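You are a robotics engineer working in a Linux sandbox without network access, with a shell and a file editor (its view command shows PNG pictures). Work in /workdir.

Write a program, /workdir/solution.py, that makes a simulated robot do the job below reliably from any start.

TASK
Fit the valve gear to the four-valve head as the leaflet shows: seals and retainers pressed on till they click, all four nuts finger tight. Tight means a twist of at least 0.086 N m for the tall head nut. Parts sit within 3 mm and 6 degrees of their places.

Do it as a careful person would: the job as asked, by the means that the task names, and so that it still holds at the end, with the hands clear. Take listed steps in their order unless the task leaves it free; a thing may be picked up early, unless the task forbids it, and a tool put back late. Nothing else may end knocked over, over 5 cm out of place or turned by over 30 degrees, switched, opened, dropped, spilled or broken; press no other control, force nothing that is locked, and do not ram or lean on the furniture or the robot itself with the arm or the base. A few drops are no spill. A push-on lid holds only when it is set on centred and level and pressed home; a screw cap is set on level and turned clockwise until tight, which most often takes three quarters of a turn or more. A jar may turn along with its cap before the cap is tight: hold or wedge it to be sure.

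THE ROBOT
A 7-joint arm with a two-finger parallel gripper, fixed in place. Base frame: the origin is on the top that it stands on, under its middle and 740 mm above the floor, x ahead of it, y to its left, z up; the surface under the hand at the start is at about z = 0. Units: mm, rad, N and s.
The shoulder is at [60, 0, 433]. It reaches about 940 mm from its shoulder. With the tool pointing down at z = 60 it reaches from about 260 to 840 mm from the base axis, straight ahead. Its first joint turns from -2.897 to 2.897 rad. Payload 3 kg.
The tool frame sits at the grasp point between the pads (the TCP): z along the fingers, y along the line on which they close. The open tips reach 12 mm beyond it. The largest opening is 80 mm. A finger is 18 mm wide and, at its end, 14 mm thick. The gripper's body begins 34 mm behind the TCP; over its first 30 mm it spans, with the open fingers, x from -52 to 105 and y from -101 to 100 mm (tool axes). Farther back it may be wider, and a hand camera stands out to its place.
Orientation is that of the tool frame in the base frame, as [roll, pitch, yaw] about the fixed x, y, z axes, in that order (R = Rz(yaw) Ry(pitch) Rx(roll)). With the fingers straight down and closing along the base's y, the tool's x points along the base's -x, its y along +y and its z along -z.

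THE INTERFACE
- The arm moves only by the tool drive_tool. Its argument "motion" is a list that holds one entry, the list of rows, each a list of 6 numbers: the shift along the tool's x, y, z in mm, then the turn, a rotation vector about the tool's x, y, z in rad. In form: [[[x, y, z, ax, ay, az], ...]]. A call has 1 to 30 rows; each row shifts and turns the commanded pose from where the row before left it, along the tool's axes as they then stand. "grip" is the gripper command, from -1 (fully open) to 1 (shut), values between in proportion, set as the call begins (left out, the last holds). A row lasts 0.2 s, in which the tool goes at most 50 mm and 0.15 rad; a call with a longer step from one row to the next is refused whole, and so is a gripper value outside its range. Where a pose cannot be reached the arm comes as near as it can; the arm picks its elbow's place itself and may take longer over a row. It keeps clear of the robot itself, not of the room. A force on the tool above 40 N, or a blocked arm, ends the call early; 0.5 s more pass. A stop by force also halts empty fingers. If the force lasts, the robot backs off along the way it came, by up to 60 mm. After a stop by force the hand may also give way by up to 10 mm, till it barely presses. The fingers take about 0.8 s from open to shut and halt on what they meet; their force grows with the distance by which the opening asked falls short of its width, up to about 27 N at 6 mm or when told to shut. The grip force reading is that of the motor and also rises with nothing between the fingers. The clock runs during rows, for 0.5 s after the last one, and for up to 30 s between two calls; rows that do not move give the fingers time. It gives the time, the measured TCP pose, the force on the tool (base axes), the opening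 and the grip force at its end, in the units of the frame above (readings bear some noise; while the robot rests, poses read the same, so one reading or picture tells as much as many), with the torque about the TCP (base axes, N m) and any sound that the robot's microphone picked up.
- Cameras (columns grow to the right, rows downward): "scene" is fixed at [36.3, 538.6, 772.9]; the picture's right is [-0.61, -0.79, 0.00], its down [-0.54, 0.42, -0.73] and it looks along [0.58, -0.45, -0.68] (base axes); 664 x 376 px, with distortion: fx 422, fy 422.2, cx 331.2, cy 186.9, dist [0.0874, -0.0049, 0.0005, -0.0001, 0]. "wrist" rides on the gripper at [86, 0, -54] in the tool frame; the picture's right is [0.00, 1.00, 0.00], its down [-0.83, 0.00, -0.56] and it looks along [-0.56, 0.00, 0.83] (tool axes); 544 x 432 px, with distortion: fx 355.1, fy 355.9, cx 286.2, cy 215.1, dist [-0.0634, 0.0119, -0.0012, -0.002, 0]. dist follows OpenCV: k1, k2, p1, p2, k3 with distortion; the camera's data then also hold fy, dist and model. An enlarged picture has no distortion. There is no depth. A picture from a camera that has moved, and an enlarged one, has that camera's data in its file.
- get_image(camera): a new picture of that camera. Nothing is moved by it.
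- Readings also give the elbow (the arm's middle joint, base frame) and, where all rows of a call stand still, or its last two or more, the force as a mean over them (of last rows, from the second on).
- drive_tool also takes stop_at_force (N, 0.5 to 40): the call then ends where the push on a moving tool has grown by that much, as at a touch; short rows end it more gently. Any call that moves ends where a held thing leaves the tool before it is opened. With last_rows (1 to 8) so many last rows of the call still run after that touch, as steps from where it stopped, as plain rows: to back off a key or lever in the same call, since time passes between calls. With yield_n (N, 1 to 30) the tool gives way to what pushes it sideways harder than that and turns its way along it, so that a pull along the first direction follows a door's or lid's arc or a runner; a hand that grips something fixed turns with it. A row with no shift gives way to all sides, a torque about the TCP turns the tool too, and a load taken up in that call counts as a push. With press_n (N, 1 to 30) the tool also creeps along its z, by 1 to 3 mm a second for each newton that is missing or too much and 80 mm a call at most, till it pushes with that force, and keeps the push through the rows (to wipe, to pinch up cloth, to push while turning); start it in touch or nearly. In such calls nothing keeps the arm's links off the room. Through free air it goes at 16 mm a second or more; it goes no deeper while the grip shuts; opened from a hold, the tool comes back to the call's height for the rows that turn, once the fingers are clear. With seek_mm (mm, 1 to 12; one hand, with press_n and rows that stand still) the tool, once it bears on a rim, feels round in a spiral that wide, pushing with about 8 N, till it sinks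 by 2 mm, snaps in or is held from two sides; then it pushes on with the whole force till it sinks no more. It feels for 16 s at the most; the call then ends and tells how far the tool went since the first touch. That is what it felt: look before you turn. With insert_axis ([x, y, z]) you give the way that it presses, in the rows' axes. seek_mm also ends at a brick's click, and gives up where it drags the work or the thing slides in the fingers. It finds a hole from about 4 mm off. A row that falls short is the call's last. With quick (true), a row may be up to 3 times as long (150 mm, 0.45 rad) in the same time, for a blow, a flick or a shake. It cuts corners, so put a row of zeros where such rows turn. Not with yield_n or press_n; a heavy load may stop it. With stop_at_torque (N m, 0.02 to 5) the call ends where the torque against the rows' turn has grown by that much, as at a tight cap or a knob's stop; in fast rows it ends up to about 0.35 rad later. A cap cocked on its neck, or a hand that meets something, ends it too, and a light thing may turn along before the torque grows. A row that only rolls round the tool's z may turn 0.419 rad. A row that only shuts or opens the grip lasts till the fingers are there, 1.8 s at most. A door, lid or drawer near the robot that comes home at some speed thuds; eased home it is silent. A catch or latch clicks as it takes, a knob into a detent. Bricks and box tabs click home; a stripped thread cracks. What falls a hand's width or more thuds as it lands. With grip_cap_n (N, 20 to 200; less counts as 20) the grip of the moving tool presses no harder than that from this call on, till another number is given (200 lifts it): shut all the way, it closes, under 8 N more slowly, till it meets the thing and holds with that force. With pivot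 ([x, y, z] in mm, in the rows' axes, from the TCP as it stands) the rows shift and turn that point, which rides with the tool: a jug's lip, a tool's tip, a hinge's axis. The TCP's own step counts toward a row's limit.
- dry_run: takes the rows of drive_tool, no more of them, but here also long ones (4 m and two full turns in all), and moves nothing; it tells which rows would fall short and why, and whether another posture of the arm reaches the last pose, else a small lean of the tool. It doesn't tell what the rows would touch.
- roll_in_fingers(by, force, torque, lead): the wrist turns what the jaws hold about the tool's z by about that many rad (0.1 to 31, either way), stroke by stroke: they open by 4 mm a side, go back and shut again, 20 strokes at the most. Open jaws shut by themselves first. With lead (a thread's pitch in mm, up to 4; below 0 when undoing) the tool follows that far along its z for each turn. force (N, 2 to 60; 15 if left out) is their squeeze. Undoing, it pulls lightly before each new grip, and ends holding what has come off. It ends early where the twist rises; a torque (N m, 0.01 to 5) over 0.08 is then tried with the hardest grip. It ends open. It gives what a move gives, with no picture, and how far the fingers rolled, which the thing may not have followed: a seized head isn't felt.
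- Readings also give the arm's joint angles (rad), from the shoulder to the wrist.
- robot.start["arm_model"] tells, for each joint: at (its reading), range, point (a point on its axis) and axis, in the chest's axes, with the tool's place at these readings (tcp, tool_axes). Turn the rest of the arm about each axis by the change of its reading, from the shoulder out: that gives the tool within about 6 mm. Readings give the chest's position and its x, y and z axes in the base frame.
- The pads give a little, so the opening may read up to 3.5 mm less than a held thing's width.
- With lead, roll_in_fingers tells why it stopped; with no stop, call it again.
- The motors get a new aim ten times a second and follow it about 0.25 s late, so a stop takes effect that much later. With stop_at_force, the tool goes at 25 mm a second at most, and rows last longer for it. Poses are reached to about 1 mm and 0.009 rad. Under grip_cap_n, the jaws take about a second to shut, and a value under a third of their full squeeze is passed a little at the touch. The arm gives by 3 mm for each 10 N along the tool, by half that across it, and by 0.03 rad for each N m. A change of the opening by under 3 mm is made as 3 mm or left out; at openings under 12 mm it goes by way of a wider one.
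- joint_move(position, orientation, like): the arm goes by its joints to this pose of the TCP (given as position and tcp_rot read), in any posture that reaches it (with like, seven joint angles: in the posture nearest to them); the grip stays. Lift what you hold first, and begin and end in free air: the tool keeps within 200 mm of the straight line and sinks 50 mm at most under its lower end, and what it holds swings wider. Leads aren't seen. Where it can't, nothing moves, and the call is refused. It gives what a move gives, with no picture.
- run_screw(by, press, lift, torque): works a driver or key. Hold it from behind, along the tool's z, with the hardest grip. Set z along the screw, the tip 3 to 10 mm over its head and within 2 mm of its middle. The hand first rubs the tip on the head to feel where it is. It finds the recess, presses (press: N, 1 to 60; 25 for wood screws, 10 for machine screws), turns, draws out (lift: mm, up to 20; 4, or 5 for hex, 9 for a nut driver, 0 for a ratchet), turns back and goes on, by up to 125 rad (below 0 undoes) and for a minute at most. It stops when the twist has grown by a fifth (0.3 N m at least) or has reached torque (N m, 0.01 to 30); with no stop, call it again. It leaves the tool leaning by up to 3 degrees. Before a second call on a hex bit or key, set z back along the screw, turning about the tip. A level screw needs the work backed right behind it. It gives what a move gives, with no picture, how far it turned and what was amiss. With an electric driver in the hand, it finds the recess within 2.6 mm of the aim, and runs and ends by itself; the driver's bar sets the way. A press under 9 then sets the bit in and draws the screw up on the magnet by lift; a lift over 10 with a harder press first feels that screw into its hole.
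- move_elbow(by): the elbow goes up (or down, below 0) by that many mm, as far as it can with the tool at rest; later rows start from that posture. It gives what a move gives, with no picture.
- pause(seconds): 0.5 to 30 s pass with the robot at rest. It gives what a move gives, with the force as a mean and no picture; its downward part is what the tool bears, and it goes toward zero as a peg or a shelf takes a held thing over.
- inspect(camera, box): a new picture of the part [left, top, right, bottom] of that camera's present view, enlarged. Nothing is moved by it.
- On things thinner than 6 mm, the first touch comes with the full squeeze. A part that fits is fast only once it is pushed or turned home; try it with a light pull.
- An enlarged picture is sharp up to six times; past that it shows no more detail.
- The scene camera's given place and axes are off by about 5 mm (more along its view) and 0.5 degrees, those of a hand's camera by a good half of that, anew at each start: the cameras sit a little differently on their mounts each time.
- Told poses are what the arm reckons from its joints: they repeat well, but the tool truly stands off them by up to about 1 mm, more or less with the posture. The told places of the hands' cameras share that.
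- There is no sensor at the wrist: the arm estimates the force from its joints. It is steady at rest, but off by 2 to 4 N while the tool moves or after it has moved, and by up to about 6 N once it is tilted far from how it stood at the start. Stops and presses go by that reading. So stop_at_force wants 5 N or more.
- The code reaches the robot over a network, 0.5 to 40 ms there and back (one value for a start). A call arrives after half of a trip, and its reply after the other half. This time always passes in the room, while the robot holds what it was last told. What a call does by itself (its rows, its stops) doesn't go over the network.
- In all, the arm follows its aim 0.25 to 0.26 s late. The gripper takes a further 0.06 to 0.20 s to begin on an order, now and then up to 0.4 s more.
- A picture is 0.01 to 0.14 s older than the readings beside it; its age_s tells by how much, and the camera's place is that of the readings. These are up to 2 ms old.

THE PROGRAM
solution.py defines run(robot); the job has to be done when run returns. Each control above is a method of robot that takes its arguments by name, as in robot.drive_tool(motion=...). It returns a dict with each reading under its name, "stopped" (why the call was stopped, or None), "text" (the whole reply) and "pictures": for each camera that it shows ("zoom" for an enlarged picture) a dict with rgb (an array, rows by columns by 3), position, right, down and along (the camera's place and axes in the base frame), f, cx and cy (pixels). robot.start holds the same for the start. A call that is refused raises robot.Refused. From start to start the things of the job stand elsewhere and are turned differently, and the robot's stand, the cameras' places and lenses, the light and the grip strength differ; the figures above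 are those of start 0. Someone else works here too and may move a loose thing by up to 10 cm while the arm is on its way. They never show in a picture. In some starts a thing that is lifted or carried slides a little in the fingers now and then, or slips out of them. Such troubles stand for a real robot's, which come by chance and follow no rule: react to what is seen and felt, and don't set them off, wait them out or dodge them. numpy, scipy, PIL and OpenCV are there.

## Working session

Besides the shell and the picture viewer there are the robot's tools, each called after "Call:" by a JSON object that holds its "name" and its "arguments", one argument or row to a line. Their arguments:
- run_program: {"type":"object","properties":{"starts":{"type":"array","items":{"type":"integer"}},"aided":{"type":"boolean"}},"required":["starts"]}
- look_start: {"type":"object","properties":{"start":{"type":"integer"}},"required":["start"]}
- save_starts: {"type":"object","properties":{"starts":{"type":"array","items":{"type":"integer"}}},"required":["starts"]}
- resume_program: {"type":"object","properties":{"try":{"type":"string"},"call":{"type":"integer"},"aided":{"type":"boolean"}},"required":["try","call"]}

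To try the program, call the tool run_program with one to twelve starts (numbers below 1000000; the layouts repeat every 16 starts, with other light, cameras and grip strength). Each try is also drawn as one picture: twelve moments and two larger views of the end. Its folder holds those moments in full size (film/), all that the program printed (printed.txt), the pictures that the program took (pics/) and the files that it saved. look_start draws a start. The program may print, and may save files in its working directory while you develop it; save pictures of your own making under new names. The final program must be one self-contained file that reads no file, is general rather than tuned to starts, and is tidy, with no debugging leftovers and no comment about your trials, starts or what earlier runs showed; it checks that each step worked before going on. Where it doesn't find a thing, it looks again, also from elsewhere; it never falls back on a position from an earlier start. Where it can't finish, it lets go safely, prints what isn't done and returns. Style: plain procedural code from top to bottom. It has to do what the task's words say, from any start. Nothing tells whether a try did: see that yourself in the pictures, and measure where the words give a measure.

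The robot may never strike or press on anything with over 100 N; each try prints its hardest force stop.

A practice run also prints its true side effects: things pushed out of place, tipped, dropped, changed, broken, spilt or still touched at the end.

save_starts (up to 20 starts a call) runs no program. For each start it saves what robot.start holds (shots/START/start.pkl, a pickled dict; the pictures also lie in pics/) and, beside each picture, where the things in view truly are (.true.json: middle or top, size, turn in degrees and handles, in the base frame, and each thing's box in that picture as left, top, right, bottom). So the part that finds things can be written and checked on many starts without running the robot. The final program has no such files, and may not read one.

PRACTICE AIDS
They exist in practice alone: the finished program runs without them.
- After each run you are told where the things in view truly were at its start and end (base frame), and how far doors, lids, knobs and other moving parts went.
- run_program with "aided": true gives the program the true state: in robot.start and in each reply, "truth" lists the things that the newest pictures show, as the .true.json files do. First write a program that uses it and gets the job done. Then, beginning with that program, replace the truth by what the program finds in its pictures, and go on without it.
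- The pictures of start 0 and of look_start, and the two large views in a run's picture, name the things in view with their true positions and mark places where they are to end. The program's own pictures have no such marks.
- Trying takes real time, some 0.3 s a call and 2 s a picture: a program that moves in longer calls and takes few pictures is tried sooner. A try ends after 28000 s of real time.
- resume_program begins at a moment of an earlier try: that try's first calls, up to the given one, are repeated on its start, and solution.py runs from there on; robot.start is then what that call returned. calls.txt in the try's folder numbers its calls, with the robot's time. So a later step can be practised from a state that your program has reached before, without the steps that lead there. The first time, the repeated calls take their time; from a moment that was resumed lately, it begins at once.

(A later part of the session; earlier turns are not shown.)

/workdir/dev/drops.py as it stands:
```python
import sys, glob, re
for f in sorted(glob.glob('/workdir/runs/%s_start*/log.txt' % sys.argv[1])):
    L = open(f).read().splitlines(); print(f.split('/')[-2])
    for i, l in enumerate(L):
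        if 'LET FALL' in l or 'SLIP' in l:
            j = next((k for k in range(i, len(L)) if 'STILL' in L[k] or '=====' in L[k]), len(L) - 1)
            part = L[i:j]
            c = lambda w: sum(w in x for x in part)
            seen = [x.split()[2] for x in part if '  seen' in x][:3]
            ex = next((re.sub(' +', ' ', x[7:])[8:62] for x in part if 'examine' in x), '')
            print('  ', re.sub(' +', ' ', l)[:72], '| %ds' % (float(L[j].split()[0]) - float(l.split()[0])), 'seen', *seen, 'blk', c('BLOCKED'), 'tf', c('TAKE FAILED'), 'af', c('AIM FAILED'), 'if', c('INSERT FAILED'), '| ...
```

```bash
cd /workdir; cat src/30_robot.py; cat exp/drag.py; python3 dev/drops.py 044 | head -80
```

```text
# ---------------------------------------------------------------- the robot

def note(reply):
    """Keep the readings of a reply, and notice if the held part is gone."""
    S['tool'] = pose(reply['position'], Rotation.from_euler('xyz', reply['tcp_rot']).as_matrix())
    S['joints'], S['gap'] = np.array(reply['joint angles'], float), reply['finger_gap']
    S['force'] = np.linalg.norm(reply['force'])
    S['clicked'] |= any(word in str(reply.get('heard')) for word in ('snap', 'click'))
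    if reply['stopped'] or reply.get('heard'): brief(reply, '    !')  #D
    if S['held'] and S['gap'] < S['held']['empty']:
        S['lost'][S['held']['kind']] = (S['tool'] @ S['held']['G'])[:3, 3]
        log('SLIP', 'since', round(reply['t'] - S['lifted'], 1), 'at', apply(inverse(S['head']), S['lost'][S['held']['kind']]))  #D
        S['held'] = None
    S['t'] = reply['t']  #D
    return reply


def told_camera(picture):
    axes = np.c_[picture['right'], picture['down'], picture['along']]
    return pose(picture['position'], Rotation.from_matrix(axes).as_matrix())


def begin(robot):
    S.update(robot=robot, held=None, lost={}, clicked=False, jammed=False, things=[], fitted=[], used=[], refuted=[], doubts=[])
    start = note({'stopped': None, **robot.start})
    arm, chest = start['arm_model'], np.array(start['chest position'], float)
    S.update(aim=S['tool'], lens=start['pictures']['wrist'])
    S['mount'] = S['camera'] = inverse(S['tool']) @ told_camera(S['lens'])
    S['arm'] = dict(at=np.array(arm['at']), range=np.array(arm['range']), point=np.array(arm['point']) + chest,
                    axis=unit(np.array(arm['axis'], float)), tcp=np.array(arm['tcp']) + chest,
                    R=Rotation.from_matrix(np.array(arm['tool_axes']).T).as_matrix())


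def forward(Q):
    """For each set of joint angles: the tool's place and axes, and each joint's place and axis."""
    arm, Q = S['arm'], np.atleast_2d(Q)
    R, t, points, axes = np.tile(np.eye(3), (len(Q), 1, 1)), np.zeros((len(Q), 3)), [], []
    for j in range(7):
        points.append(R @ arm['point'][j] + t)
        axes.append(R @ arm['axis'][j])
        R = R @ twist(np.outer(Q[:, j] - arm['at'][j], arm['axis'][j]))
        t = points[-1] - R @ arm['point'][j]
    return R @ arm['tcp'] + t, R @ arm['R'], np.stack(points, 1), np.stack(axes, 1)


def postures(tools, Q=None, rounds=40):
    """Joint angles for each tool pose, and whether they reach it."""
    tools = np.reshape(tools, (-1, 4, 4))
    p, R = tools[:, :3, 3], tools[:, :3, :3]
    lo, hi = S['arm']['range'].T + [[0.08], [-0.08]]
    if Q is None:
        Q = np.tile([0, 0.5, 0, 2.1, 0, 0.7, 0], (len(p), 1))
        Q[:, 0] = np.arctan2(p[:, 1], p[:, 0] - 60)
        Q[:, 6] = (Q[:, 0] - np.arctan2(-R[:, 0, 1], R[:, 1, 1]) + 1.25 * np.pi) % (2 * np.pi) - 1.25 * np.pi
    Q = np.clip(np.broadcast_to(Q, (len(p), 7)), lo, hi)
    for _ in range(rounds):
        t, T, points, axes = forward(Q)
        e = np.c_[(p - t) / 300, rotvec(R @ T.transpose(0, 2, 1))]
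        J = np.concatenate([np.cross(axes, t[:, None] - points) / 300, axes], 2).transpose(0, 2, 1)
        J2 = J * (np.where((Q <= lo) | (Q >= hi), 0.05, 1) * [1, 1, 0.15, 1, 1, 1, 1])[:, None]
        J2 = J2.transpose(0, 2, 1)
        d = (J2 @ np.linalg.solve(J @ J2 + 3e-4 * np.eye(6), e[..., None]))[..., 0]
        Q = np.clip(Q + d / np.maximum(1, np.abs(d).max(1) / 0.35)[:, None], lo, hi)
    return Q, np.linalg.norm(e, axis=1) < 3e-3


def blend(A, B, share):
    return pose(A[:3, 3] + (B[:3, 3] - A[:3, 3]) * share, A[:3, :3] @ twist(rotvec(A[:3, :3].T @ B[:3, :3]) * share))


def rows_along(way):
    return [[float(v) for v in (*D[:3, 3], *rotvec(D[:3, :3]))] for D in (inverse(A) @ B for A, B in zip(way, way[1:]))]


def drive(*goals, step=40.0, turn=0.14, gap=None, **options):
    """Move the tool straight through the goals. False if it was stopped."""
    way = [S['aim']]
    for goal in goals:
        start, n = way[-1], int(max(1, np.ceil(apart(way[-1], goal) / step), np.ceil(askew(way[-1], goal) / turn)))
        way += [blend(start, goal, k / n) for k in range(1, n + 1)]
    rows = rows_along(way)
    if gap is not None:
        options['grip'] = float(1 - np.clip(gap, 0, 80) / 40)
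    for i in range(0, len(rows), 30):
        why = note(S['robot'].drive_tool(motion=[rows[i:i + 30]], **options))['stopped']
        if why:
            break
    S['aim'] = way[-1]
    if why and "row's line" in why:
        span = (way[-1] - way[0])[:3, 3]
        S['aim'] = blend(way[0], way[-1], (S['tool'] - way[0])[:3, 3] @ span / (span @ span + 1e-9))
    elif why or S['force'] < 4 and (apart(S['aim'], S['tool']) > 4 or askew(S['aim'], S['tool']) > 0.04):
        if not why: log('    resync', vec(inverse(S['aim']) @ S['tool']))  #D
        S['aim'] = S['tool']
    return not why


def settle(goal, **options):
    """Go to a pose exactly. The joints stick, so a miss is taken out by short nudges past the goal."""
    free = drive(goal, **options)
    for k in range(5):
        miss = (goal - S['tool'])[:3, 3]
        if not free or not 0.45 < np.linalg.norm(miss * (1, 1, 0.7)) < 4:
            break
        S['aim'] = blend(S['aim'], S['tool'], 0.25)
        nudge = pose(0.4 * miss + unit(miss) * (0.4 + 0.1 * k)) @ goal
        free = drive(nudge, nudge, goal)
    return free


def jaws(gap):
    return drive(S['aim'], gap=gap)


def rise(height, step=15, **options):
    """Go straight up, if the tool is lower than this."""
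    return S['aim'][2, 3] >= height or drive(pose((*S['aim'][:2, 3], height), S['aim'][:3, :3]), step=step, **options)


def by_joints(goal, joints):
    """Go to a pose by the joints, into the given posture."""
    orientation = Rotation.from_matrix(goal[:3, :3]).as_euler('xyz').tolist()
    try:
        why = note(S['robot'].joint_move(position=goal[:3, 3].tolist(), orientation=orientation, like=joints.tolist()))['stopped']
    except S['robot'].Refused:
        log('    REFUSED', sys.exc_info()[1])  #D
        return False
    S['aim'] = S['tool'] if why else goal
    return not why


def hand_solids(gap):
    """The fingers and the hand's body, in the tool frame."""
    pad = [(-8.77, -5.4), (8.77, -5.4), (8.77, 9), (5.8, 12), (-5.8, 12), (-8.77, 9)]
    out = [block(-25, 25, -101, 101, -104, -34)]
    for s in (-1, 1):
        y = s * gap / 2
        out += [loft(*([(x, y + s * d, z) for x, z in pad] for d in (0, 14.3))),
                loft(*([(-10.5, y + s * a, z), (10.5, y + s * a, z), (10.5, y + s * b, z), (-10.5, y + s * b, z)]
                       for a, b, z in ((8, 15, -5.4), (11.6, 26.3, -23)))),
                block(-10.5, 10.5, y + s * 11.6, y + s * 26.3, -34, -23)]
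    return [piece[1:] for piece in out]


def pixel(point):
    """Where the hand camera's present view has this point, and its pixels per mm there."""
    lens, c = S['lens'], apply(inverse(S['tool'] @ S['camera']), point)
    xy = c[:2] / max(c[2], 1)
    r2 = min(xy @ xy, 1.5)
    xy = xy * (1 + lens['dist'][0] * r2 + lens['dist'][1] * r2 ** 2)
    return xy * (lens['f'], lens['fy']) + (lens['cx'], lens['cy']), lens['f'] / max(c[2], 1)


def enlarge(uv, zoom):
    """A picture of a part of the hand camera's view."""
    whole = np.array(S['lens']['rgb'].shape[1::-1], float)
    corner = np.clip(np.asarray(uv) - whole / zoom / 2, 0, whole - whole / zoom)
    reply = S['robot'].inspect(camera='wrist', box=[int(v) for v in (*corner, *(corner + whole / zoom))])
    picture = reply['pictures']['zoom']
    tool = told_camera(picture) @ inverse(S['mount'])
    return dict(rgb=picture['rgb'], f=picture['f'], c=np.array([picture['cx'], picture['cy']]), T=tool @ S['camera'],
                tool=tool, screens=placed(hand_solids(S['gap']), tool))


def photo(point, span):
    """A picture that covers about this many mm around the point."""
    uv, scale = pixel(point)
    return enlarge(uv, np.clip(S['lens']['rgb'].shape[0] / (span * scale), 1.02, 6))


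def calibrate():
    """Find where the hand camera truly sits, from its view of the open finger pads."""
    pics = [enlarge(pixel(apply(S['tool'], (0, s * 44, 0)))[0], 3.6) for s in (-1, 1)]
    pics = [{**pic, 'T': S['camera'], 'screens': []} for pic in pics]
    _, share, T = search(pads_model(80), [shift(z=z) for z in np.arange(-9, 10, 1.5)], pics, 12,
                         [1.5, 1, 0.7, 0.4, 0.25, 0.15, 0.15], keep=13, density=4, freedom=(5, 5, 5, 0.02, 0.02, 0.02))
    if share > 0.6:
        S['camera'] = pose((-0.2, 0.15, 0.25), twist((-0.0011, -0.0012, -0.0025))) @ inverse(T) @ S['camera']
    return share > 0.6


def viewpoint(target, heading, tilt, distance):
    """The tool pose from which the camera looks at the target from that far."""
    T = facing(target, heading, tilt)
    return T @ pose(-S['camera'][:3, 3] - S['camera'][:3, 2] * distance)



_insert = insert
_count = {}
def insert(seat):
    held = S['held']; kind = held['kind']
    index = [s is seat for _, s in SEATS].index(True)
    if index in (1, 3, 9, 10, 11) and _count.get(index, 0) < 1:
        _count[index] = _count.get(index, 0) + 1
        rng = np.random.default_rng(int(abs(S['head'][0, 3]) * 1000) + index + 100 * _count[index])
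        off = rng.uniform(-1, 1, 2) * (24, 32) - seat[:2, 3]
        turned = approach(kind, seat, held['G'])[1]
        if travel(shift(z=ENTRY[kind][0] + 20) @ S['head'] @ shift(*off) @ turned @ inverse(held['G'])):
            log('LET FALL', kind, off, off + seat[:2, 3])
            S['lost'][kind] = (S['tool'] @ held['G'])[:3, 3]
            let_go(45)
        return
    return _insert(seat)

def run(robot):
    begin(robot)
    find_bench()
    survey(['seal', 'spring', 'retainer', 'camshaft', 'carrier'])
    dump('survey'); log('missing', {k: missing(k) for k in COUNT if missing(k)})
    for i, (kind, seat) in enumerate(SEATS[:12]):
        log('=====', kind, seat[:3, 3])
        if not fit_part(kind, seat):
            print('failed', kind, S['jammed']); S['jammed'] = False
            S['things'] = [t for t in S['things'] if not in_head(t)]
        log('STILL', {k: (missing(k), missing(k, 0)) for k in COUNT if missing(k)})
    print(S['doubts'], S['t'])
044_start66
    151.4 LET FALL seal [-22.73 0.62] [ 10.27 -14.38] | 164s seen 0.07 0.08 blk 1 tf 1 af 0 if 0 |  seal 94 0.86 [530.68 225.16 72.65] [ 0.03 -0.41 0. ] 
    505.6 LET FALL seal [38.86 0.34] [ 5.86 -14.66] | 306s seen 0.08 blk 0 tf 4 af 1 if 0 |  seal 95 0.87 [535.43 225.34 72.65] [-0.13 -0.45 0. ] 
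   1151.4 LET FALL retainer [-30.84 8.05] [ 2.16 -6.95] | 243s seen 0.27 0.27 0.26 blk 0 tf 3 af 0 if 0 |  retainer 88 0.89 [540.56 218.18 72.65] [ 0.14 -0.59 0
   1433.1 LET FALL retainer [10.47 16.17] [-22.53 31.17] | 212s seen 0.3 0.26 blk 4 tf 0 af 0 if 0 |  retainer 57 0.86 [556.2 184.37 74.4 ] [0. 0.22 0.13] 
   1727.7 LET FALL retainer [38.31 23.23] [5.31 8.23] | 142s seen 0.28 0.27 blk 0 tf 0 af 0 if 0 |  retainer 93 0.93 [536.45 201.6 72.65] [-0.25 -0.29 0.
   1769.9 SLIP since 0.8 at [ 8.88 9.81 74.55] | 100s seen 0.27 blk 0 tf 0 af 0 if 0 |  retainer 93 0.92 [536.13 202.7 72.65] [-0.39 -0.14 0.
044_start68
    168.5 LET FALL seal [-43.33 43.12] [-10.33 28.12] | 269s seen 0.13 0.09 blk 0 tf 4 af 0 if 0 |  seal 87 0.84 [ 231.48 -450.52 72.65] [ 0.01 -0.07 0. 
    590.1 LET FALL seal [ 46.55 -13.44] [ 13.55 -28.44] | 110s seen 0.1 blk 1 tf 0 af 0 if 0 |  seal 60 0.8 [ 283.68 -439.39 73.15] [-0.35 0.04 -0. ]
    798.2 SLIP since 4.2 at [ 24.55 -44.68 147.17] | 79s seen 0.14 blk 0 tf 0 af 0 if 0 |  spring 41 0.82 [ 324.15 -415.12 83.65] [-2.22 -1.43 -
   1047.1 LET FALL retainer [-30.8 17.19] [2.2 2.19] | 164s seen 0.27 0.31 0.28 blk 0 tf 0 af 0 if 0 |  retainer 74 0.48 [ 260.64 -420.48 77.65] [-0.23 0.19 
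   1234.2 LET FALL retainer [ 12.45 -42.06] [-20.55 -27.06] | 321s seen 0.28 0.27 blk 0 tf 0 af 0 if 0 |  retainer 58 0.91 [ 264.06 -435.76 76.79] [0.55 0.34 0
   1683.2 LET FALL retainer [12.41 26.39] [-20.59 11.39] | 870s seen 0.29 blk 8 tf 14 af 0 if 0 |  retainer 73 0.87 [ 242.44 -437.74 77.65] [ 0.16 -0.16
044_start73
    142.2 SLIP since 1.9 at [ 180.05 -144.28 31.35] | 239s seen 0.07 0.12 0.08 blk 0 tf 3 af 0 if 0 |  seal 99 0.89 [470.41 102.03 18. ] [ 0.42 -0.64 0. ] 0
    179.7 LET FALL seal [-48.3 4.95] [-15.3 -10.05] | 202s seen 0.07 0.12 0.08 blk 0 tf 3 af 0 if 0 |  seal 94 0.86 [ 514.41 -130.58 72.65] [-0.07 -0.6 0. ]
    534.4 SLIP since 4.5 at [-157.71 -9.89 58.05] | 47s seen blk 0 tf 0 af 0 if 0 |  seal 100 0.9 [ 622.04 -241.86 18. ] [ 0.18 -0.66 0. ]
    850.0 LET FALL retainer [-53.65 37.71] [-20.65 22.71] | 176s seen 0.31 0.26 blk 2 tf 0 af 0 if 0 |  retainer 104 0.84 [ 488.09 -121.74 72.65] [0.13 0.04 
   1056.3 LET FALL retainer [ 9.18 -1.7 ] [-23.82 13.3 ] | 410s seen 0.3 0.26 blk 9 tf 0 af 0 if 0 |  retainer 76 0.83 [ 506.03 -105.69 72.65] [ 0.1 -0.21 
   2016.2 LET FALL retainer [ 9.53 -7.29] [-23.47 -22.29] | 298s seen 0.25 blk 11 tf 0 af 0 if 0 |  retainer 65 0.81 [504.39 -98.03 73.98] [-0.32 -0.28 0
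044_start77
    136.1 LET FALL seal [-10.38 11.93] [22.62 -3.07] | 89s seen 0.08 blk 0 tf 0 af 0 if 0 |  seal 91 0.85 [467.14 212.21 72.65] [-0.19 -0.14 0. ] 
    321.3 LET FALL seal [ 37.61 -10.76] [ 4.61 -25.76] | 187s seen 0.08 blk 3 tf 0 af 0 if 0 |  seal 95 0.87 [485.52 235.99 72.65] [ 0.74 -0.22 0. ] 
   1045.1 LET FALL retainer [-22.04 12.48] [10.96 -2.52] | 239s seen 0.26 0.27 0.27 blk 3 tf 1 af 0 if 0 |  retainer 114 0.9 [505.36 212.76 72.65] [0.74 0.65 0. 
   1310.1 LET FALL retainer [ 17.41 -25.87] [-15.59 -10.87] | 286s seen 0.24 0.28 blk 1 tf 2 af 1 if 0 |  retainer 71 0.93 [495.43 236.9 74.43] [0.19 0.5 0.14]
   1670.0 LET FALL retainer [40.1 18.5] [7.1 3.5] | 92s seen 0.29 blk 0 tf 0 af 0 if 0 |  retainer 88 0.9 [483.51 204.35 72.65] [ 0.28 -0.4 0. 
044_start79
    76.2 SLIP since 8.1 at [ 27.34 0.79 125.73] | 211s seen 0.12 0.08 blk 0 tf 2 af 0 if 0 |  seal 56 0.77 [480.29 244.97 73.15] [-0.26 0.62 -0. ] 
    231.5 SLIP since 5.2 at [-171.68 60.77 77.78] | 56s seen blk 0 tf 0 af 0 if 0 |  seal 99 0.89 [660.35 317.44 18. ] [-1.28 -0.01 -0. ] 
    344.5 LET FALL seal [-11.48 31.11] [21.52 16.11] | 266s seen 0.08 blk 2 tf 1 af 0 if 0 |  seal 95 0.86 [510.7 236.6 72.65] [0.24 0.43 0. ] 0
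    763.1 LET FALL seal [27.46 20.52] [-5.54 5.52] | 85s seen 0.08 blk 0 tf 0 af 0 if 0 |  seal 100 0.89 [493.46 254.48 72.65] [-0.18 0.07 -0. ]
    944.2 SLIP since 4.8 at [-43.96 -65.64 146.43] | 138s seen blk 0 tf 1 af 0 if 0 |  spring 57 0.94 [548.48 103.08 11.5 ] [-0.56 -0.5 -0. 
   1361.9 LET FALL retainer [-34.33 6.69] [-1.33 -8.31] | 284s seen 0.26 0.32 0.29 blk 0 tf 5 af 0 if 0 |  retainer 89 0.91 [490.4 267.15 72.65] [0.82 0.41 0. ]
   1685.4 LET FALL retainer [ 31.86 -15.2 ] [-1.14 -0.2 ] | 140s seen 0.3 0.3 blk 0 tf 1 af 0 if 0 |  retainer 98 0.95 [490.64 260.64 72.65] [ 0.65 0.58 -0
   1889.5 LET FALL retainer [ 39.54 -11.05] [ 6.54 -26.05] | 266s seen 0.31 blk 4 tf 1 af 0 if 0 |  retainer 84 0.87 [492.28 284.21 72.65] [0.62 0.07 0. 
044_start92
    178.2 LET FALL seal [-42.09 -0.89] [ -9.09 -15.89] | 231s seen 0.08 0.09 0.08 blk 0 tf 3 af 0 if 0 |  seal 101 0.9 [ 479. -156.01 72.65] [-0.33 -0.71 0. ] 
    482.7 LET FALL seal [ 36.42 -12.78] [ 3.42 -27.78] | 176s seen 0.08 blk 3 tf 0 af 0 if 0 |  seal 96 0.88 [ 476.29 -142.42 72.65] [-0.3 -0.26 0. ]
   1076.8 LET FALL retainer [-45.12 -11.29] [-12.12 -26.29] | 121s seen 0.3 0.33 0.24 blk 0 tf 1 af 0 if 0 |  retainer 93 0.93 [ 455.3 -172.73 72.65] [-0.14 -0.26 
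   1262.8 LET FALL retainer [ 12.96 -37.93] [-20.04 -22.93] | 312s seen 0.33 0.31 blk 9 tf 0 af 0 if 0 |  retainer 96 0.94 [ 468.86 -137.55 72.65] [-0.07 0.02 
   2261.0 LET FALL retainer [54.01 3.53] [ 21.01 -11.47] | 219s seen blk 0 tf 5 af 0 if 0 |  retainer 124 0.92 [ 464.34 -151.64 72.65] [ 0.48 -0.2
```

```bash
cd /workdir; for s in runs/044_*; do echo == $s; grep -n "drag\|on top\|STOP" $s/log.txt | cut -c1-200 | head -40; done
```

```text
== runs/044_start66
29:  99.9     ! p [507.7 195.3 124.7] F [-1.1  0.5  2. ] gap 8.1 STOP stopped in row 2: the force on the tool changed by as much as was asked; the commanded pose now lies on the row's line, as far alo
34: 112.0     ! p [507.6 195.6 102.9] F [-0.9 -0.1  1.3] gap 6.7 STOP stopped in row 3: the force on the tool changed by as much as was asked; the commanded pose now lies on the row's line, as far alo
36: 115.5     ! p [508.1 195.6 102.9] F [-0.5  0.7 -0.7] gap 6.7 STOP stopped in row 3: the force on the tool changed by as much as was asked; the commanded pose now lies on the row's line, as far alo
38: 119.0     ! p [508.3 195.4 101.9] F [-1.3 -0.3 -0.4] gap 6.7 STOP stopped in row 3: the force on the tool changed by as much as was asked; the commanded pose now lies on the row's line, as far alo
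60: 166.9   drag 0.0 9 10 -15 [   9.92  -15.04   89.56 -166.3    68.88   -0.  ] [ 0.  0. 12.  1.]
61: 185.8     ! p [530.9 225.1  91.8] F [-1.1  1.   1.6] gap 0.0 STOP stopped in row 7: the force on the tool changed by as much as was asked; the commanded pose now lies on the row's line, as far alo
62: 187.7     on top [ 0.22 -0.06  1.58] 2.2
63: 188.4     ! p [533.8 224.9  92. ] F [ 0.5 -0.1  2.5] gap 0.0 STOP stopped in row 4: the force on the tool changed by as much as was asked; the commanded pose now lies on the row's line, as far alo
64: 189.8     dragged [  6.8  -14.77  73.78] 2.6
68: 211.1     ! p [533.  220.5  93.8] F [-0.1  0.1 -0.1] gap 18.1 STOP stopped in row 7: the force on the tool changed by as much as was asked; the commanded pose now lies on the row's line, as far al
71: 214.0   drag 0.0 9 8 -16 [   8.47  -16.     89.57 -178.46   23.49   -0.  ] [ 0.  0. 12.  1.]
72: 227.4     ! p [532.4 226.9  91.7] F [-0.1 -0.7  0.5] gap 0.0 STOP stopped in row 7: the force on the tool changed by as much as was asked; the commanded pose now lies on the row's line, as far alo
73: 229.3     on top [0.27 0.78 1.48] 0.9
74: 230.1     ! p [535.7 226.9  91.8] F [-1.7 -1.2  3.3] gap 0.0 STOP stopped in row 5: the force on the tool changed by as much as was asked; the commanded pose now lies on the row's line, as far alo
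75: 231.5     dragged [  4.9  -16.77  73.58] 3.9
90: 297.9     ! p [507.8 225.1 123.8] F [-0.8 -0.3 -1.2] gap 11.5 STOP stopped in row 2: the force on the tool changed by as much as was asked; the commanded pose now lies on the row's line, as far al
95: 308.2     ! p [508.2 226.2 103. ] F [-0.6 -0.8  0.4] gap 7.8 STOP stopped in row 4: the force on the tool changed by as much as was asked; the commanded pose now lies on the row's line, as far alo
97: 311.8     ! p [508.  226.2 101.6] F [-0.2 -0.8  0.5] gap 7.8 STOP stopped in row 3: the force on the tool changed by as much as was asked; the commanded pose now lies on the row's line, as far alo
110: 348.9     ! p [574.3 195.1 125.3] F [-0.9 -0.9 -1. ] gap 8.1 STOP stopped in row 2: the force on the tool changed by as much as was asked; the commanded pose now lies on the row's line, as far al
115: 358.1     ! p [574.2 195.1 102.9] F [-0.6  0.1  0.7] gap 6.7 STOP stopped in row 4: the force on the tool changed by as much as was asked; the commanded pose now lies on the row's line, as far al
117: 361.8     ! p [574.4 195.2 101.9] F [-0.8  0.  -0.3] gap 6.7 STOP stopped in row 3: the force on the tool changed by as much as was asked; the commanded pose now lies on the row's line, as far al
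128: 396.4     ! p [317.  228.9  26.1] F [-0.6  0.1 -0.4] gap 10.7 STOP stopped in row 14: the force on the tool changed by as much as was asked; the commanded pose now lies on the row's line, as far 
135: 434.2     ! p [321.3 225.4  27.2] F [-0.2 -0.3 -0.7] gap 8.5 STOP stopped in row 14: the force on the tool changed by as much as was asked; the commanded pose now lies on the row's line, as far a
139: 457.3     ! p [311.2 232.1  27.4] F [-1.2 -0.7  1.9] gap 21.5 STOP stopped in row 7: the force on the tool changed by as much as was asked; the commanded pose now lies on the row's line, as far a
165: 559.4     ! p [534.3 222.3  99.6] F [-0.8 -1.  -1.5] gap 18.1 STOP stopped in row 5: the force on the tool changed by as much as was asked; the commanded pose now lies on the row's line, as far a
168: 562.0   drag 0.0 9 6 -15 [   6.2   -15.37   89.56 -173.87   46.59   -0.  ] [-0. -0. 12.  1.]
171: 585.0     ! p [535.7 225.8  91.7] F [-0.9  0.1  1.1] gap 0.0 STOP stopped in row 7: the force on the tool changed by as much as was asked; the commanded pose now lies on the row's line, as far al
172: 586.9     on top [ 0.95 -0.02  1.48] 1.4
173: 587.6     ! p [537.5 225.7  91.4] F [-0.7  0.2  2.1] gap 0.0 STOP stopped in row 5: the force on the tool changed by as much as was asked; the commanded pose now lies on the row's line, as far al
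174: 589.1     dragged [  3.45 -15.25  73.18] 2.2
180: 617.1     ! p [537.3 222.5 101. ] F [-1.4  0.6 -1.8] gap 17.8 STOP stopped in row 4: the force on the tool changed by as much as was asked; the commanded pose now lies on the row's line, as far a
183: 619.4   drag 0.0 9 4 -16 [   4.22  -15.75   89.57 -180.      0.     -0.  ] [-0.  0. 12.  1.]
186: 638.8     ! p [537.  226.5  91.6] F [-0.8 -0.7  0.4] gap 0.0 STOP stopped in row 7: the force on the tool changed by as much as was asked; the commanded pose now lies on the row's line, as far al
187: 640.7     on top [0.27 0.3  1.38] 1.1
188: 641.5     ! p [538.5 226.5  91.8] F [-1.8 -0.8  1.9] gap 0.0 STOP stopped in row 5: the force on the tool changed by as much as was asked; the commanded pose now lies on the row's line, as far al
189: 642.9     dragged [  2.45 -16.05  73.58] 2.7
193: 661.6     ! p [541.7 222.4 100.7] F [-1.1 -1.3 -0.6] gap 17.8 STOP stopped in row 4: the force on the tool changed by as much as was asked; the commanded pose now lies on the row's line, as far a
196: 663.8   drag 0.0 9 2 -15 [   1.71  -15.15   89.56 -155.88   90.     -0.  ] [ 0. -0. 12.  1.]
197: 675.5     ! p [540.1 226.1  91.6] F [-1.  -0.4  0. ] gap 0.0 STOP stopped in row 6: the force on the tool changed by as much as was asked; the commanded pose now lies on the row's line, as far al
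198: 677.3     on top [0.86 0.5  1.38] 1.1
== runs/044_start68
36: 123.8     ! p [ 245.4 -407.2  124.1] F [-0.4  1.   1.1] gap 10.7 STOP stopped in row 2: the force on the tool changed by as much as was asked; the commanded pose now lies on the row's line, as far
41: 133.5     ! p [ 245.5 -407.8  102.4] F [0.  1.8 3.5] gap 6.4 STOP stopped in row 4: the force on the tool changed by as much as was asked; the commanded pose now lies on the row's line, as far alo
64: 196.5     ! p [ 236.1 -447.1   96.4] F [-3.4 -2.8  0.9] gap 15.9 STOP stopped in row 6: the force on the tool changed by as much as was asked; the commanded pose now lies on the row's line, as far
70: 220.3     ! p [ 235.6 -447.7   92.7] F [-2.7 -2.   0.5] gap 15.9 STOP stopped in row 7: the force on the tool changed by as much as was asked; the commanded pose now lies on the row's line, as far
73: 223.6   drag 2.0 9 -10 29 [ -8.97  16.47  89.57  23.49 178.46   0.  ] [ 4. 12. 12.  1.]
74: 239.1     ! p [ 243.8 -449.1   91.4] F [-0.6  1.   0.8] gap 0.0 STOP stopped in row 7: the force on the tool changed by as much as was asked; the commanded pose now lies on the row's line, as far 
75: 241.0     on top [0.24 0.27 1.18] 1.4
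76: 245.6     dragged [-0.03  0.06 71.48] 0.7
80: 267.1     ! p [ 244.4 -440.4  101. ] F [-0.6  3.7  5.6] gap 17.8 STOP stopped in row 5: the force on the tool changed by as much as was asked; the commanded pose now lies on the row's line, as far
83: 269.5   drag 0.0 9 0 18 [ -0.53  18.01  90.53  68.88 166.3    0.  ] [ 0.  0. 12.  1.]
84: 283.0     ! p [ 241.2 -439.9   91.3] F [-0.2  0.4  0.5] gap 0.0 STOP stopped in row 7: the force on the tool changed by as much as was asked; the commanded pose now lies on the row's line, as far 
85: 285.0     on top [-0.82  1.04  0.12] 0.7
86: 288.9     dragged [-0.5  -1.57 74.42] 7.4
99: 367.7     ! p [ 369.1 -223.    27.1] F [-2.1  1.   1.2] gap 7.9 STOP stopped in row 15: the force on the tool changed by as much as was asked; the commanded pose now lies on the row's line, as far
103: 387.6     ! p [ 371.9 -212.3   29.9] F [0.6 1.4 0.8] gap 20.5 STOP stopped in row 7: the force on the tool changed by as much as was asked; the commanded pose now lies on the row's line, as far a
114: 424.4     ! p [ 275.2 -407.1  124.7] F [-0.7  2.   1.7] gap 7.5 STOP stopped in row 2: the force on the tool changed by as much as was asked; the commanded pose now lies on the row's line, as far
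119: 433.4     ! p [ 274.9 -407.3  102.5] F [-2.   2.7  0.9] gap 6.2 STOP stopped in row 4: the force on the tool changed by as much as was asked; the commanded pose now lies on the row's line, as far
139: 508.9     ! p [ 245.4 -473.3  124.9] F [-0.9  0.5  0.5] gap 7.8 STOP stopped in row 2: the force on the tool changed by as much as was asked; the commanded pose now lies on the row's line, as far
144: 517.4     ! p [ 245.6 -473.5  102.6] F [-1.4  2.4  2.4] gap 6.2 STOP stopped in row 3: the force on the tool changed by as much as was asked; the commanded pose now lies on the row's line, as far
146: 520.9     ! p [ 245.7 -473.5  102.6] F [-1.5  1.2  2. ] gap 6.2 STOP stopped in row 2: the force on the tool changed by as much as was asked; the commanded pose now lies on the row's line, as far
148: 524.3     ! p [ 245.8 -473.5  101.3] F [-1.1  1.5 -0.2] gap 6.2 STOP stopped in row 2: the force on the tool changed by as much as was asked; the commanded pose now lies on the row's line, as far
159: 559.7     ! p [ 331.5 -190.4   26.6] F [-2.8  1.4 -0.1] gap 7.4 STOP stopped in row 14: the force on the tool changed by as much as was asked; the commanded pose now lies on the row's line, as fa
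173: 599.3   drag 0.0 9 1 -23 [  0.63 -22.57  90.53  -0.   180.    -0.  ] [ 0.  0. 12.  1.]
174: 615.7     ! p [ 282.8 -440.    91.2] F [-1.1  0.9  1. ] gap 0.0 STOP stopped in row 7: the force on the tool changed by as much as was asked; the commanded pose now lies on the row's line, as far
175: 617.8     on top [-0.41 -0.64  0.02] 1.7
176: 621.6     dragged [-0.61 -0.32 75.52] 12.5
191: 681.9     ! p [ 275.5 -473.   124.5] F [-0.5  0.8  0.2] gap 7.9 STOP stopped in row 2: the force on the tool changed by as much as was asked; the commanded pose now lies on the row's line, as far
196: 696.0     ! p [ 276.  -473.1  101.9] F [-0.9  1.2 -0.4] gap 7.4 STOP stopped in row 4: the force on the tool changed by as much as was asked; the commanded pose now lies on the row's line, as far
210: 726.1     ! p [ 370.2 -304.7   47.3] F [-0.3  0.7  0.1] gap 21.6 STOP stopped in row 14: the force on the tool changed by as much as was asked; the commanded pose now lies on the row's line, as f
219: 765.2     ! p [ 245.5 -407.4   98.7] F [-0.7  0.5 -0.5] gap 22.1 STOP stopped in row 17: the force on the tool changed by as much as was asked; the commanded pose now lies on the row's line, as f
221: 773.2     ! p [ 246.3 -408.2  113.2] F [-0.3  0.1 -0.8] gap 15.1 STOP stopped in row 5: the force on the tool changed by as much as was asked; the commanded pose now lies on the row's line, as fa
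231: 798.2     ! p [ 305.3 -416.4  163. ] F [-0.2  0.4 -1.7] gap 0.0 STOP stopped in row 7: the held thing left the tool; the commanded pose is now the measured one 
257: 866.5     ! p [ 275.5 -407.4   98.8] F [-0.4  1.8  0.4] gap 22.2 STOP stopped in row 17: the force on the tool changed by as much as was asked; the commanded pose now lies on the row's line, as f
259: 875.1     ! p [ 275.2 -406.6  113.3] F [-1.3  1.4  1.1] gap 15.2 STOP stopped in row 4: the force on the tool changed by as much as was asked; the commanded pose now lies on the row's line, as fa
271: 912.3     ! p [ 245.3 -473.4  100.9] F [-1.4  1.3 -0.7] gap 21.7 STOP stopped in row 17: the force on the tool changed by as much as was asked; the commanded pose now lies on the row's line, as f
273: 926.4     ! p [ 245.8 -473.4  113.5] F [0.  2.  0.1] gap 14.7 STOP stopped in row 5: the force on the tool changed by as much as was asked; the commanded pose now lies on the row's line, as far a
285: 966.2     ! p [ 275.6 -473.1   98.9] F [-1.   1.7  1.2] gap 22.2 STOP stopped in row 17: the force on the tool changed by as much as was asked; the commanded pose now lies on the row's line, as f
287: 978.3     ! p [ 276.4 -473.5  113.5] F [-0.6  2.2  0.5] gap 15.2 STOP stopped in row 4: the force on the tool changed by as much as was asked; the commanded pose now lies on the row's line, as fa
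299:1007.0     ! p [ 246.4 -407.2  128.8] F [ 0.3  1.1 -0.7] gap 12.3 STOP stopped in row 4: the force on the tool changed by as much as was asked; the commanded pose now lies on the row's line, as fa
302:1015.4     ! p [ 245.7 -407.1  123.8] F [-1.9  1.1  1.8] gap 8.5 STOP stopped in row 4: the force on the tool changed by as much as was asked; the commanded pose now lies on the row's line, as far
== runs/044_start73
30:  99.7     ! p [ 461.9 -114.1  124.5] F [1.4 0.3 0.2] gap 7.8 STOP stopped in row 2: the force on the tool changed by as much as was asked; the commanded pose now lies on the row's line, as far alo
35: 112.3     ! p [ 461.7 -114.3  102.8] F [ 1.1 -0.6 -0.5] gap 6.5 STOP stopped in row 4: the force on the tool changed by as much as was asked; the commanded pose now lies on the row's line, as far 
37: 116.0     ! p [ 462.  -114.1  102. ] F [ 0.3  0.6 -0.5] gap 6.5 STOP stopped in row 2: the force on the tool changed by as much as was asked; the commanded pose now lies on the row's line, as far 
47: 142.2     ! p [470.2 102.4  40.7] F [ 1.1 -1.6 -4.6] gap 4.1 STOP stopped in row 4: the held thing left the tool; the commanded pose is now the measured one 
73: 213.4     ! p [ 508.3 -133.8   83.6] F [ 1.5  0.2 -0.6] gap 18.0 STOP stopped in row 7: the force on the tool changed by as much as was asked; the commanded pose now lies on the row's line, as far
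79: 238.1     ! p [ 508.2 -133.4   83.5] F [0.4 0.3 0. ] gap 17.7 STOP stopped in row 7: the force on the tool changed by as much as was asked; the commanded pose now lies on the row's line, as far al
82: 241.4   drag 0.0 9 -15 -10 [ -14.75   -9.99   89.56 -180.     -0.      0.  ] [-0. -0. 12.  1.]
83: 251.5     ! p [ 513.2 -130.6   91.6] F [ 1.5 -1.9 -1.3] gap 0.0 STOP stopped in row 7: the force on the tool changed by as much as was asked; the commanded pose now lies on the row's line, as far 
84: 253.5     on top [ 0.21 -0.4   1.38] 2.7
85: 257.3     dragged [-0.67 -2.18 73.28] 6.8
89: 272.0     ! p [ 497.7 -128.    83.3] F [-2.1 -0.6  1.4] gap 20.7 STOP stopped in row 7: the force on the tool changed by as much as was asked; the commanded pose now lies on the row's line, as far
92: 275.4   drag 0.0 9 -2 -3 [  -2.12   -2.52   89.57 -173.87   46.59    0.  ] [ 0.  0. 12.  1.]
93: 293.4     ! p [ 499.  -126.6   91.5] F [ 0.8 -2.8 -2.1] gap 0.0 STOP stopped in row 7: the force on the tool changed by as much as was asked; the commanded pose now lies on the row's line, as far 
94: 295.3     on top [ 0.23 -0.02  1.28] 3.6
< truncated lines 98-151 >
...y as much as was asked; the commanded pose now lies on the row's line, as far 
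225: 686.6     ! p [457.5 223.1  97.9] F [ 2.2 -1.7 -0.2] gap 22.3 STOP stopped in row 17: the force on the tool changed by as much as was asked; the commanded pose now lies on the row's line, as far 
227: 694.7     ! p [458.  223.5 112.9] F [-0.1 -1.  -0.6] gap 15.1 STOP stopped in row 4: the force on the tool changed by as much as was asked; the commanded pose now lies on the row's line, as far a
247: 758.8     ! p [523.5 193.8  98.6] F [ 0.3 -0.4  1.2] gap 22.3 STOP stopped in row 17: the force on the tool changed by as much as was asked; the commanded pose now lies on the row's line, as far 
249: 772.5     ! p [524.1 193.9 112.5] F [ 1.1  0.1 -0.1] gap 15.1 STOP stopped in row 5: the force on the tool changed by as much as was asked; the commanded pose now lies on the row's line, as far a
273: 847.6     ! p [523.3 224.  112.4] F [ 3.2 -1.1 -0.8] gap 14.8 STOP stopped in row 5: the force on the tool changed by as much as was asked; the commanded pose now lies on the row's line, as far a
291: 919.8     ! p [699.7 220.   29.4] F [-0.8  0.5  0.3] gap 19.4 STOP stopped in row 14: the force on the tool changed by as much as was asked; the commanded pose now lies on the row's line, as far 
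300: 955.6     ! p [457.1 193.2 124.8] F [ 0.   0.5 -1.2] gap 11.5 STOP stopped in row 5: the force on the tool changed by as much as was asked; the commanded pose now lies on the row's line, as far a
302: 959.5     ! p [457.2 193.8 120.1] F [0.8 0.4 2.2] gap 11.5 STOP stopped in row 2: the force on the tool changed by as much as was asked; the commanded pose now lies on the row's line, as far alon
304: 967.9     ! p [457.2 194.  123.1] F [-0.6  1.3  1. ] gap 7.2 STOP stopped in row 5: the force on the tool changed by as much as was asked; the commanded pose now lies on the row's line, as far al
339:1063.8   drag 1.5 2 -15 -5 [ -3.15  -1.43  89.47 109.58 142.8   -0.  ] [  0. -12.  12.   1.]
340:1076.8     ! p [494.1 209.4  90.7] F [ 0.9 -1.2 -0.2] gap 0.0 STOP stopped in row 7: the force on the tool changed by as much as was asked; the commanded pose now lies on the row's line, as far al
341:1078.7     on top [ 0.35 -0.32  0.58] 1.5
342:1080.5     dragged [-12.49  -4.5   72.59] 5.2
== runs/044_start79
27:  76.2     ! p [463.  258.3 134.6] F [-0.5  1.1 -2.1] gap 4.6 STOP stopped in row 27: the held thing left the tool; the commanded pose is now the measured one 
40: 111.2     ! p [479.9 247.2 100.9] F [-1.   1.2 -0.6] gap 18.3 STOP stopped in row 6: the force on the tool changed by as much as was asked; the commanded pose now lies on the row's line, as far al
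46: 137.4     ! p [486.5 248.6  98.9] F [-1.4  0.6 -0.3] gap 18.6 STOP stopped in row 5: the force on the tool changed by as much as was asked; the commanded pose now lies on the row's line, as far al
49: 139.8   drag 0.0 9 7 16 [  6.9   15.79  90.54 166.3   68.88  -0.  ] [ 0. -0. 12.  1.]
50: 157.3     ! p [481.4 243.8  91.3] F [-1.2  0.1  0.9] gap 0.0 STOP stopped in row 7: the force on the tool changed by as much as was asked; the commanded pose now lies on the row's line, as far alo
51: 159.3     on top [-0.72 -0.11  0.12] 1.5
52: 163.1     dragged [-2.28  0.33 75.82] 9.7
67: 231.5     ! p [663.4 202.9  86.3] F [-1.2  0.7 -1.6] gap 4.9 STOP stopped in row 11: the held thing left the tool; the commanded pose is now the measured one 
81: 271.8     ! p [456.3 246.2 125.6] F [-1.6  0.9  0.4] gap 7.8 STOP stopped in row 2: the force on the tool changed by as much as was asked; the commanded pose now lies on the row's line, as far alo
86: 283.6     ! p [456.7 245.1 102.4] F [-0.4  1.3  0.9] gap 6.4 STOP stopped in row 4: the force on the tool changed by as much as was asked; the commanded pose now lies on the row's line, as far alo
98: 316.4     ! p [685.6 181.2  26.6] F [-2.   0.2  1.4] gap 7.5 STOP stopped in row 14: the force on the tool changed by as much as was asked; the commanded pose now lies on the row's line, as far al
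113: 355.7   drag 2.0 9 -21 23 [-14.4   12.67  89.57 178.46  23.49   0.  ] [ -4. -12.  12.   1.]
114: 373.8     ! p [503.8 247.2  91.2] F [-1.9  2.2 -0.1] gap 0.0 STOP stopped in row 7: the force on the tool changed by as much as was asked; the commanded pose now lies on the row's line, as far al
115: 375.8     on top [0.05 0.03 0.98] 2.9
116: 380.4     dragged [ 0.23 -0.16 71.09] 1.9
119: 385.5   drag 2.0 9 -21 24 [-16.77  11.56  89.57  -0.   180.    -0.  ] [ 4. 12. 12.  1.]
122: 408.2     ! p [505.5 248.   91.1] F [-0.8  1.8 -0.2] gap 0.0 STOP stopped in row 6: the force on the tool changed by as much as was asked; the commanded pose now lies on the row's line, as far al
123: 410.0     on top [-0.62 -0.28  0.88] 2.0
124: 414.6     dragged [ 0.   -0.22 71.19] 0.8
131: 442.0   drag 0.0 9 -5 12 [ -5.91  12.63  90.53 166.3   68.88   0.  ] [ 0. -0. 12.  1.]
134: 454.3     ! p [495.4 247.   91.2] F [-1.7  0.   0.9] gap 0.0 STOP stopped in row 7: the force on the tool changed by as much as was asked; the commanded pose now lies on the row's line, as far al
135: 456.3     on top [ 0.13 -0.23  0.02] 1.9
136: 460.1     dragged [-0.27  0.09 72.02] 2.5
149: 532.1     ! p [223.9 361.5  27. ] F [-1.9  1.7  0. ] gap 7.5 STOP stopped in row 14: the force on the tool changed by as much as was asked; the commanded pose now lies on the row's line, as far a
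158: 569.8     ! p [456.3 275.4 124.8] F [-2.1  0.6  1.4] gap 8.4 STOP stopped in row 2: the force on the tool changed by as much as was asked; the commanded pose now lies on the row's line, as far al
163: 577.5     ! p [456.2 275.5 124.5] F [-2.5  0.2  1. ] gap 8.4 STOP stopped in row 2: the force on the tool changed by as much as was asked; the commanded pose now lies on the row's line, as far al
168: 585.3     ! p [458.  276.  124.5] F [-2.   0.8  0.9] gap 8.4 STOP stopped in row 2: the force on the tool changed by as much as was asked; the commanded pose now lies on the row's line, as far al
173: 592.9     ! p [456.9 274.6 123. ] F [-1.4  0.6  0.8] gap 11.3 STOP stopped in row 3: the force on the tool changed by as much as was asked; the commanded pose now lies on the row's line, as far a
176: 607.1     ! p [456.4 276.  102.4] F [-0.4  1.   1.8] gap 6.7 STOP stopped in row 4: the force on the tool changed by as much as was asked; the commanded pose now lies on the row's line, as far al
188: 644.8     ! p [684.8 267.3  27. ] F [-3.4 -0.4  2.2] gap 7.5 STOP stopped in row 14: the force on the tool changed by as much as was asked; the commanded pose now lies on the row's line, as far a
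197: 686.2     ! p [522.8 244.3 123.9] F [-0.4  0.9  0. ] gap 10.7 STOP stopped in row 2: the force on the tool changed by as much as was asked; the commanded pose now lies on the row's line, as far a
202: 696.3     ! p [522.4 245.  102.4] F [-2.1  0.7  1.6] gap 6.4 STOP stopped in row 4: the force on the tool changed by as much as was asked; the commanded pose now lies on the row's line, as far al
242: 834.5     ! p [522.9 274.2 123.2] F [-1.7  1.8  0.2] gap 11.0 STOP stopped in row 2: the force on the tool changed by as much as was asked; the commanded pose now lies on the row's line, as far a
247: 844.2     ! p [523.2 275.1 102.3] F [-3.3  0.8  3.1] gap 6.7 STOP stopped in row 4: the force on the tool changed by as much as was asked; the commanded pose now lies on the row's line, as far al
262: 877.2     ! p [221.  354.9  44. ] F [-1.4  3.1  2.3] gap 22.3 STOP stopped in row 14: the force on the tool changed by as much as was asked; the commanded pose now lies on the row's line, as far 
272: 919.1     ! p [456.4 245.  113.3] F [-2.   0.9  1.1] gap 15.1 STOP stopped in row 5: the force on the tool changed by as much as was asked; the commanded pose now lies on the row's line, as far a
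282: 944.2     ! p [534.  325.2 162.7] F [-1.1  1.7  0.8] gap 0.0 STOP stopped in row 10: the held thing left the tool; the commanded pose is now the measured one 
295: 986.1     ! p [713.4 223.1  37.9] F [-2.3 -0.5  1.1] gap 31.6 STOP stopped in row 6: the arm was blocked (forearm on something outside); the commanded pose is now the measured one {'the forearm l
310:1038.9     ! p [679.8 179.   33.1] F [-2.7  0.6  1.4] gap 21.8 STOP stopped in row 14: the force on the tool changed by as much as was asked; the commanded pose now lies on the row's line, as far 
320:1079.7     ! p [456.9 276.  113.1] F [-1.1  1.   2.1] gap 15.1 STOP stopped in row 4: the force on the tool changed by as much as was asked; the commanded pose now lies on the row's line, as far a
== runs/044_start92
44: 131.9     ! p [ 425.6 -150.4  124.8] F [-1.1 -0.1  0.7] gap 7.9 STOP stopped in row 2: the force on the tool changed by as much as was asked; the commanded pose now lies on the row's line, as far 
49: 140.8     ! p [ 426.5 -149.9  102.6] F [-1.2 -0.7  0.6] gap 6.5 STOP stopped in row 4: the force on the tool changed by as much as was asked; the commanded pose now lies on the row's line, as far 
51: 144.4     ! p [ 426.6 -149.9  102.8] F [-1.4  0.6  0.1] gap 6.7 STOP stopped in row 2: the force on the tool changed by as much as was asked; the commanded pose now lies on the row's line, as far 
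53: 147.8     ! p [ 426.6 -150.   102.5] F [-3.6  1.6  8.1] gap 6.7 STOP stopped in row 2: the force on the tool changed by as much as was asked; the commanded pose now lies on the row's line, as far 
80: 208.1     ! p [ 472.8 -156.9   99.4] F [ 0.1 -1.  -1.1] gap 18.2 STOP stopped in row 4: the force on the tool changed by as much as was asked; the commanded pose now lies on the row's line, as far
88: 237.8     ! p [ 472.8 -157.    99. ] F [-1.8 -2.4 -0.3] gap 18.2 STOP stopped in row 5: the force on the tool changed by as much as was asked; the commanded pose now lies on the row's line, as far
91: 240.2   drag 0.5 9 -9 -18 [  -6.6   -14.61   89.57 -173.87   46.59   -0.  ] [ 0.  4. 12.  1.]
94: 261.1     ! p [ 475.2 -156.6   90.8] F [-0.7 -0.5  0.7] gap 0.0 STOP stopped in row 7: the force on the tool changed by as much as was asked; the commanded pose now lies on the row's line, as far 
95: 263.1     on top [0.1  0.1  0.58] 1.1
96: 266.9     dragged [-0.01 -1.62 72.78] 4.4
103: 325.3     ! p [ 498.9 -199.8   76.2] F [ 0.9 -0.4 -0.4] gap 79.9 STOP stopped in row 16: the force on the tool changed by as much as was asked; the commanded pose now lies on the row's line, as f
118: 395.6     ! p [ 447.  -129.1  124.9] F [-0.2 -0.5  0.8] gap 7.9 STOP stopped in row 2: the force on the tool changed by as much as was asked; the commanded pose now lies on the row's line, as far
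123: 405.2     ! p [ 447.7 -127.6  102.4] F [-0.6 -0.5 -0.2] gap 6.5 STOP stopped in row 4: the force on the tool changed by as much as was asked; the commanded pose now lies on the row's line, as far
137: 434.8     ! p [ 473.  -196.6  124.2] F [-1.3 -0.1  0.3] gap 7.7 STOP stopped in row 2: the force on the tool changed by as much as was asked; the commanded pose now lies on the row's line, as far
142: 443.6     ! p [ 473.  -196.5  102.7] F [ 0.2 -0.4  0.3] gap 6.5 STOP stopped in row 4: the force on the tool changed by as much as was asked; the commanded pose now lies on the row's line, as far
144: 447.2     ! p [ 473.3 -196.6  102.6] F [-1.7 -0.5  4.5] gap 6.5 STOP stopped in row 2: the force on the tool changed by as much as was asked; the commanded pose now lies on the row's line, as far
146: 450.5     ! p [ 473.2 -196.2  102.5] F [-1.  -0.9  0. ] gap 6.5 STOP stopped in row 2: the force on the tool changed by as much as was asked; the commanded pose now lies on the row's line, as far
165: 492.6   drag 0.0 9 3 -25 [   2.71  -25.37   89.56 -178.46   23.49   -0.  ] [ 0. -0. 12.  1.]
166: 509.6     ! p [ 476.2 -142.4   92.5] F [-0.6 -0.4 -1.2] gap 0.0 STOP stopped in row 7: the force on the tool changed by as much as was asked; the commanded pose now lies on the row's line, as far
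167: 511.5     on top [-0.09  0.02  2.28] 1.4
168: 512.4     ! p [ 476.3 -142.6   92.5] F [-1.6 -0.7 -0.5] gap 0.0 STOP stopped in row 8: the force on the tool changed by as much as was asked; the commanded pose now lies on the row's line, as far
169: 514.6     dragged [  2.58 -25.25  74.28] 1.8
172: 519.6   drag 0.0 9 3 -25 [  2.81 -25.25  89.56  23.49 178.46   0.  ] [-0.  0. 12.  1.]
175: 541.5     ! p [ 476.7 -142.6   92.6] F [-1.1 -0.2 -0.4] gap 0.0 STOP stopped in row 7: the force on the tool changed by as much as was asked; the commanded pose now lies on the row's line, as far
176: 543.5     on top [ 0.55 -0.16  2.38] 1.2
177: 544.2     ! p [ 477.3 -144.3   92.2] F [-4.9 -0.8  2.7] gap 0.0 STOP stopped in row 9: the force on the tool changed by as much as was asked; the commanded pose now lies on the row's line, as far
178: 546.4     dragged [  0.68 -24.75  73.98] 5.7
181: 554.2   drag 1.0 9 3 -26 [  -0.98  -18.77   89.56 -173.87  -46.59   -0.  ] [ 0.  8. 12.  1.]
182: 571.6     ! p [ 474.8 -150.1   91.2] F [-1.1  0.   1.2] gap 0.0 STOP stopped in row 7: the force on the tool changed by as much as was asked; the commanded pose now lies on the row's line, as far
183: 573.5     on top [ 0.55 -0.39  0.98] 1.6
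184: 578.1     dragged [-1.55 -0.48 72.98] 4.0
199: 646.1     ! p [ 495.2 -174.1  125.3] F [-0.1 -0.8 -0.3] gap 8.1 STOP stopped in row 3: the force on the tool changed by as much as was asked; the commanded pose now lies on the row's line, as far
204: 654.9     ! p [ 495.1 -174.9  101.5] F [-0.8  0.4 -0.5] gap 6.5 STOP stopped in row 5: the force on the tool changed by as much as was asked; the commanded pose now lies on the row's line, as far
215: 679.4     ! p [ 570.1 -267.4   36.1] F [-0.5 -0.8 -2. ] gap 22.1 STOP stopped in row 14: the force on the tool changed by as much as was asked; the commanded pose now lies on the row's line, as f
225: 710.4     ! p [ 538.4 -317.6   44. ] F [-1.5 -0.4  0.6] gap 21.8 STOP stopped in row 14: the force on the tool changed by as much as was asked; the commanded pose now lies on the row's line, as f
234: 740.7     ! p [ 426.4 -150.3   98.9] F [-1.9 -0.1  0. ] gap 22.1 STOP stopped in row 17: the force on the tool changed by as much as was asked; the commanded pose now lies on the row's line, as f
236: 748.5     ! p [ 426.4 -149.3  113.3] F [-1.1  0.4  0.5] gap 15.1 STOP stopped in row 5: the force on the tool changed by as much as was asked; the commanded pose now lies on the row's line, as fa
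253: 794.9     ! p [421.2  10.3  44.1] F [-0.2  1.2 -0.2] gap 21.8 STOP stopped in row 14: the force on the tool changed by as much as was asked; the commanded pose now lies on the row's line, as far 
262: 829.7     ! p [ 447.1 -129.    99. ] F [-1.  -0.3  0.8] gap 21.8 STOP stopped in row 17: the force on the tool changed by as much as was asked; the commanded pose now lies on the row's line, as f
264: 840.9     ! p [ 447.7 -128.7  113. ] F [-1.5 -0.7  1.1] gap 14.8 STOP stopped in row 4: the force on the tool changed by as much as was asked; the commanded pose now lies on the row's line, as fa
```

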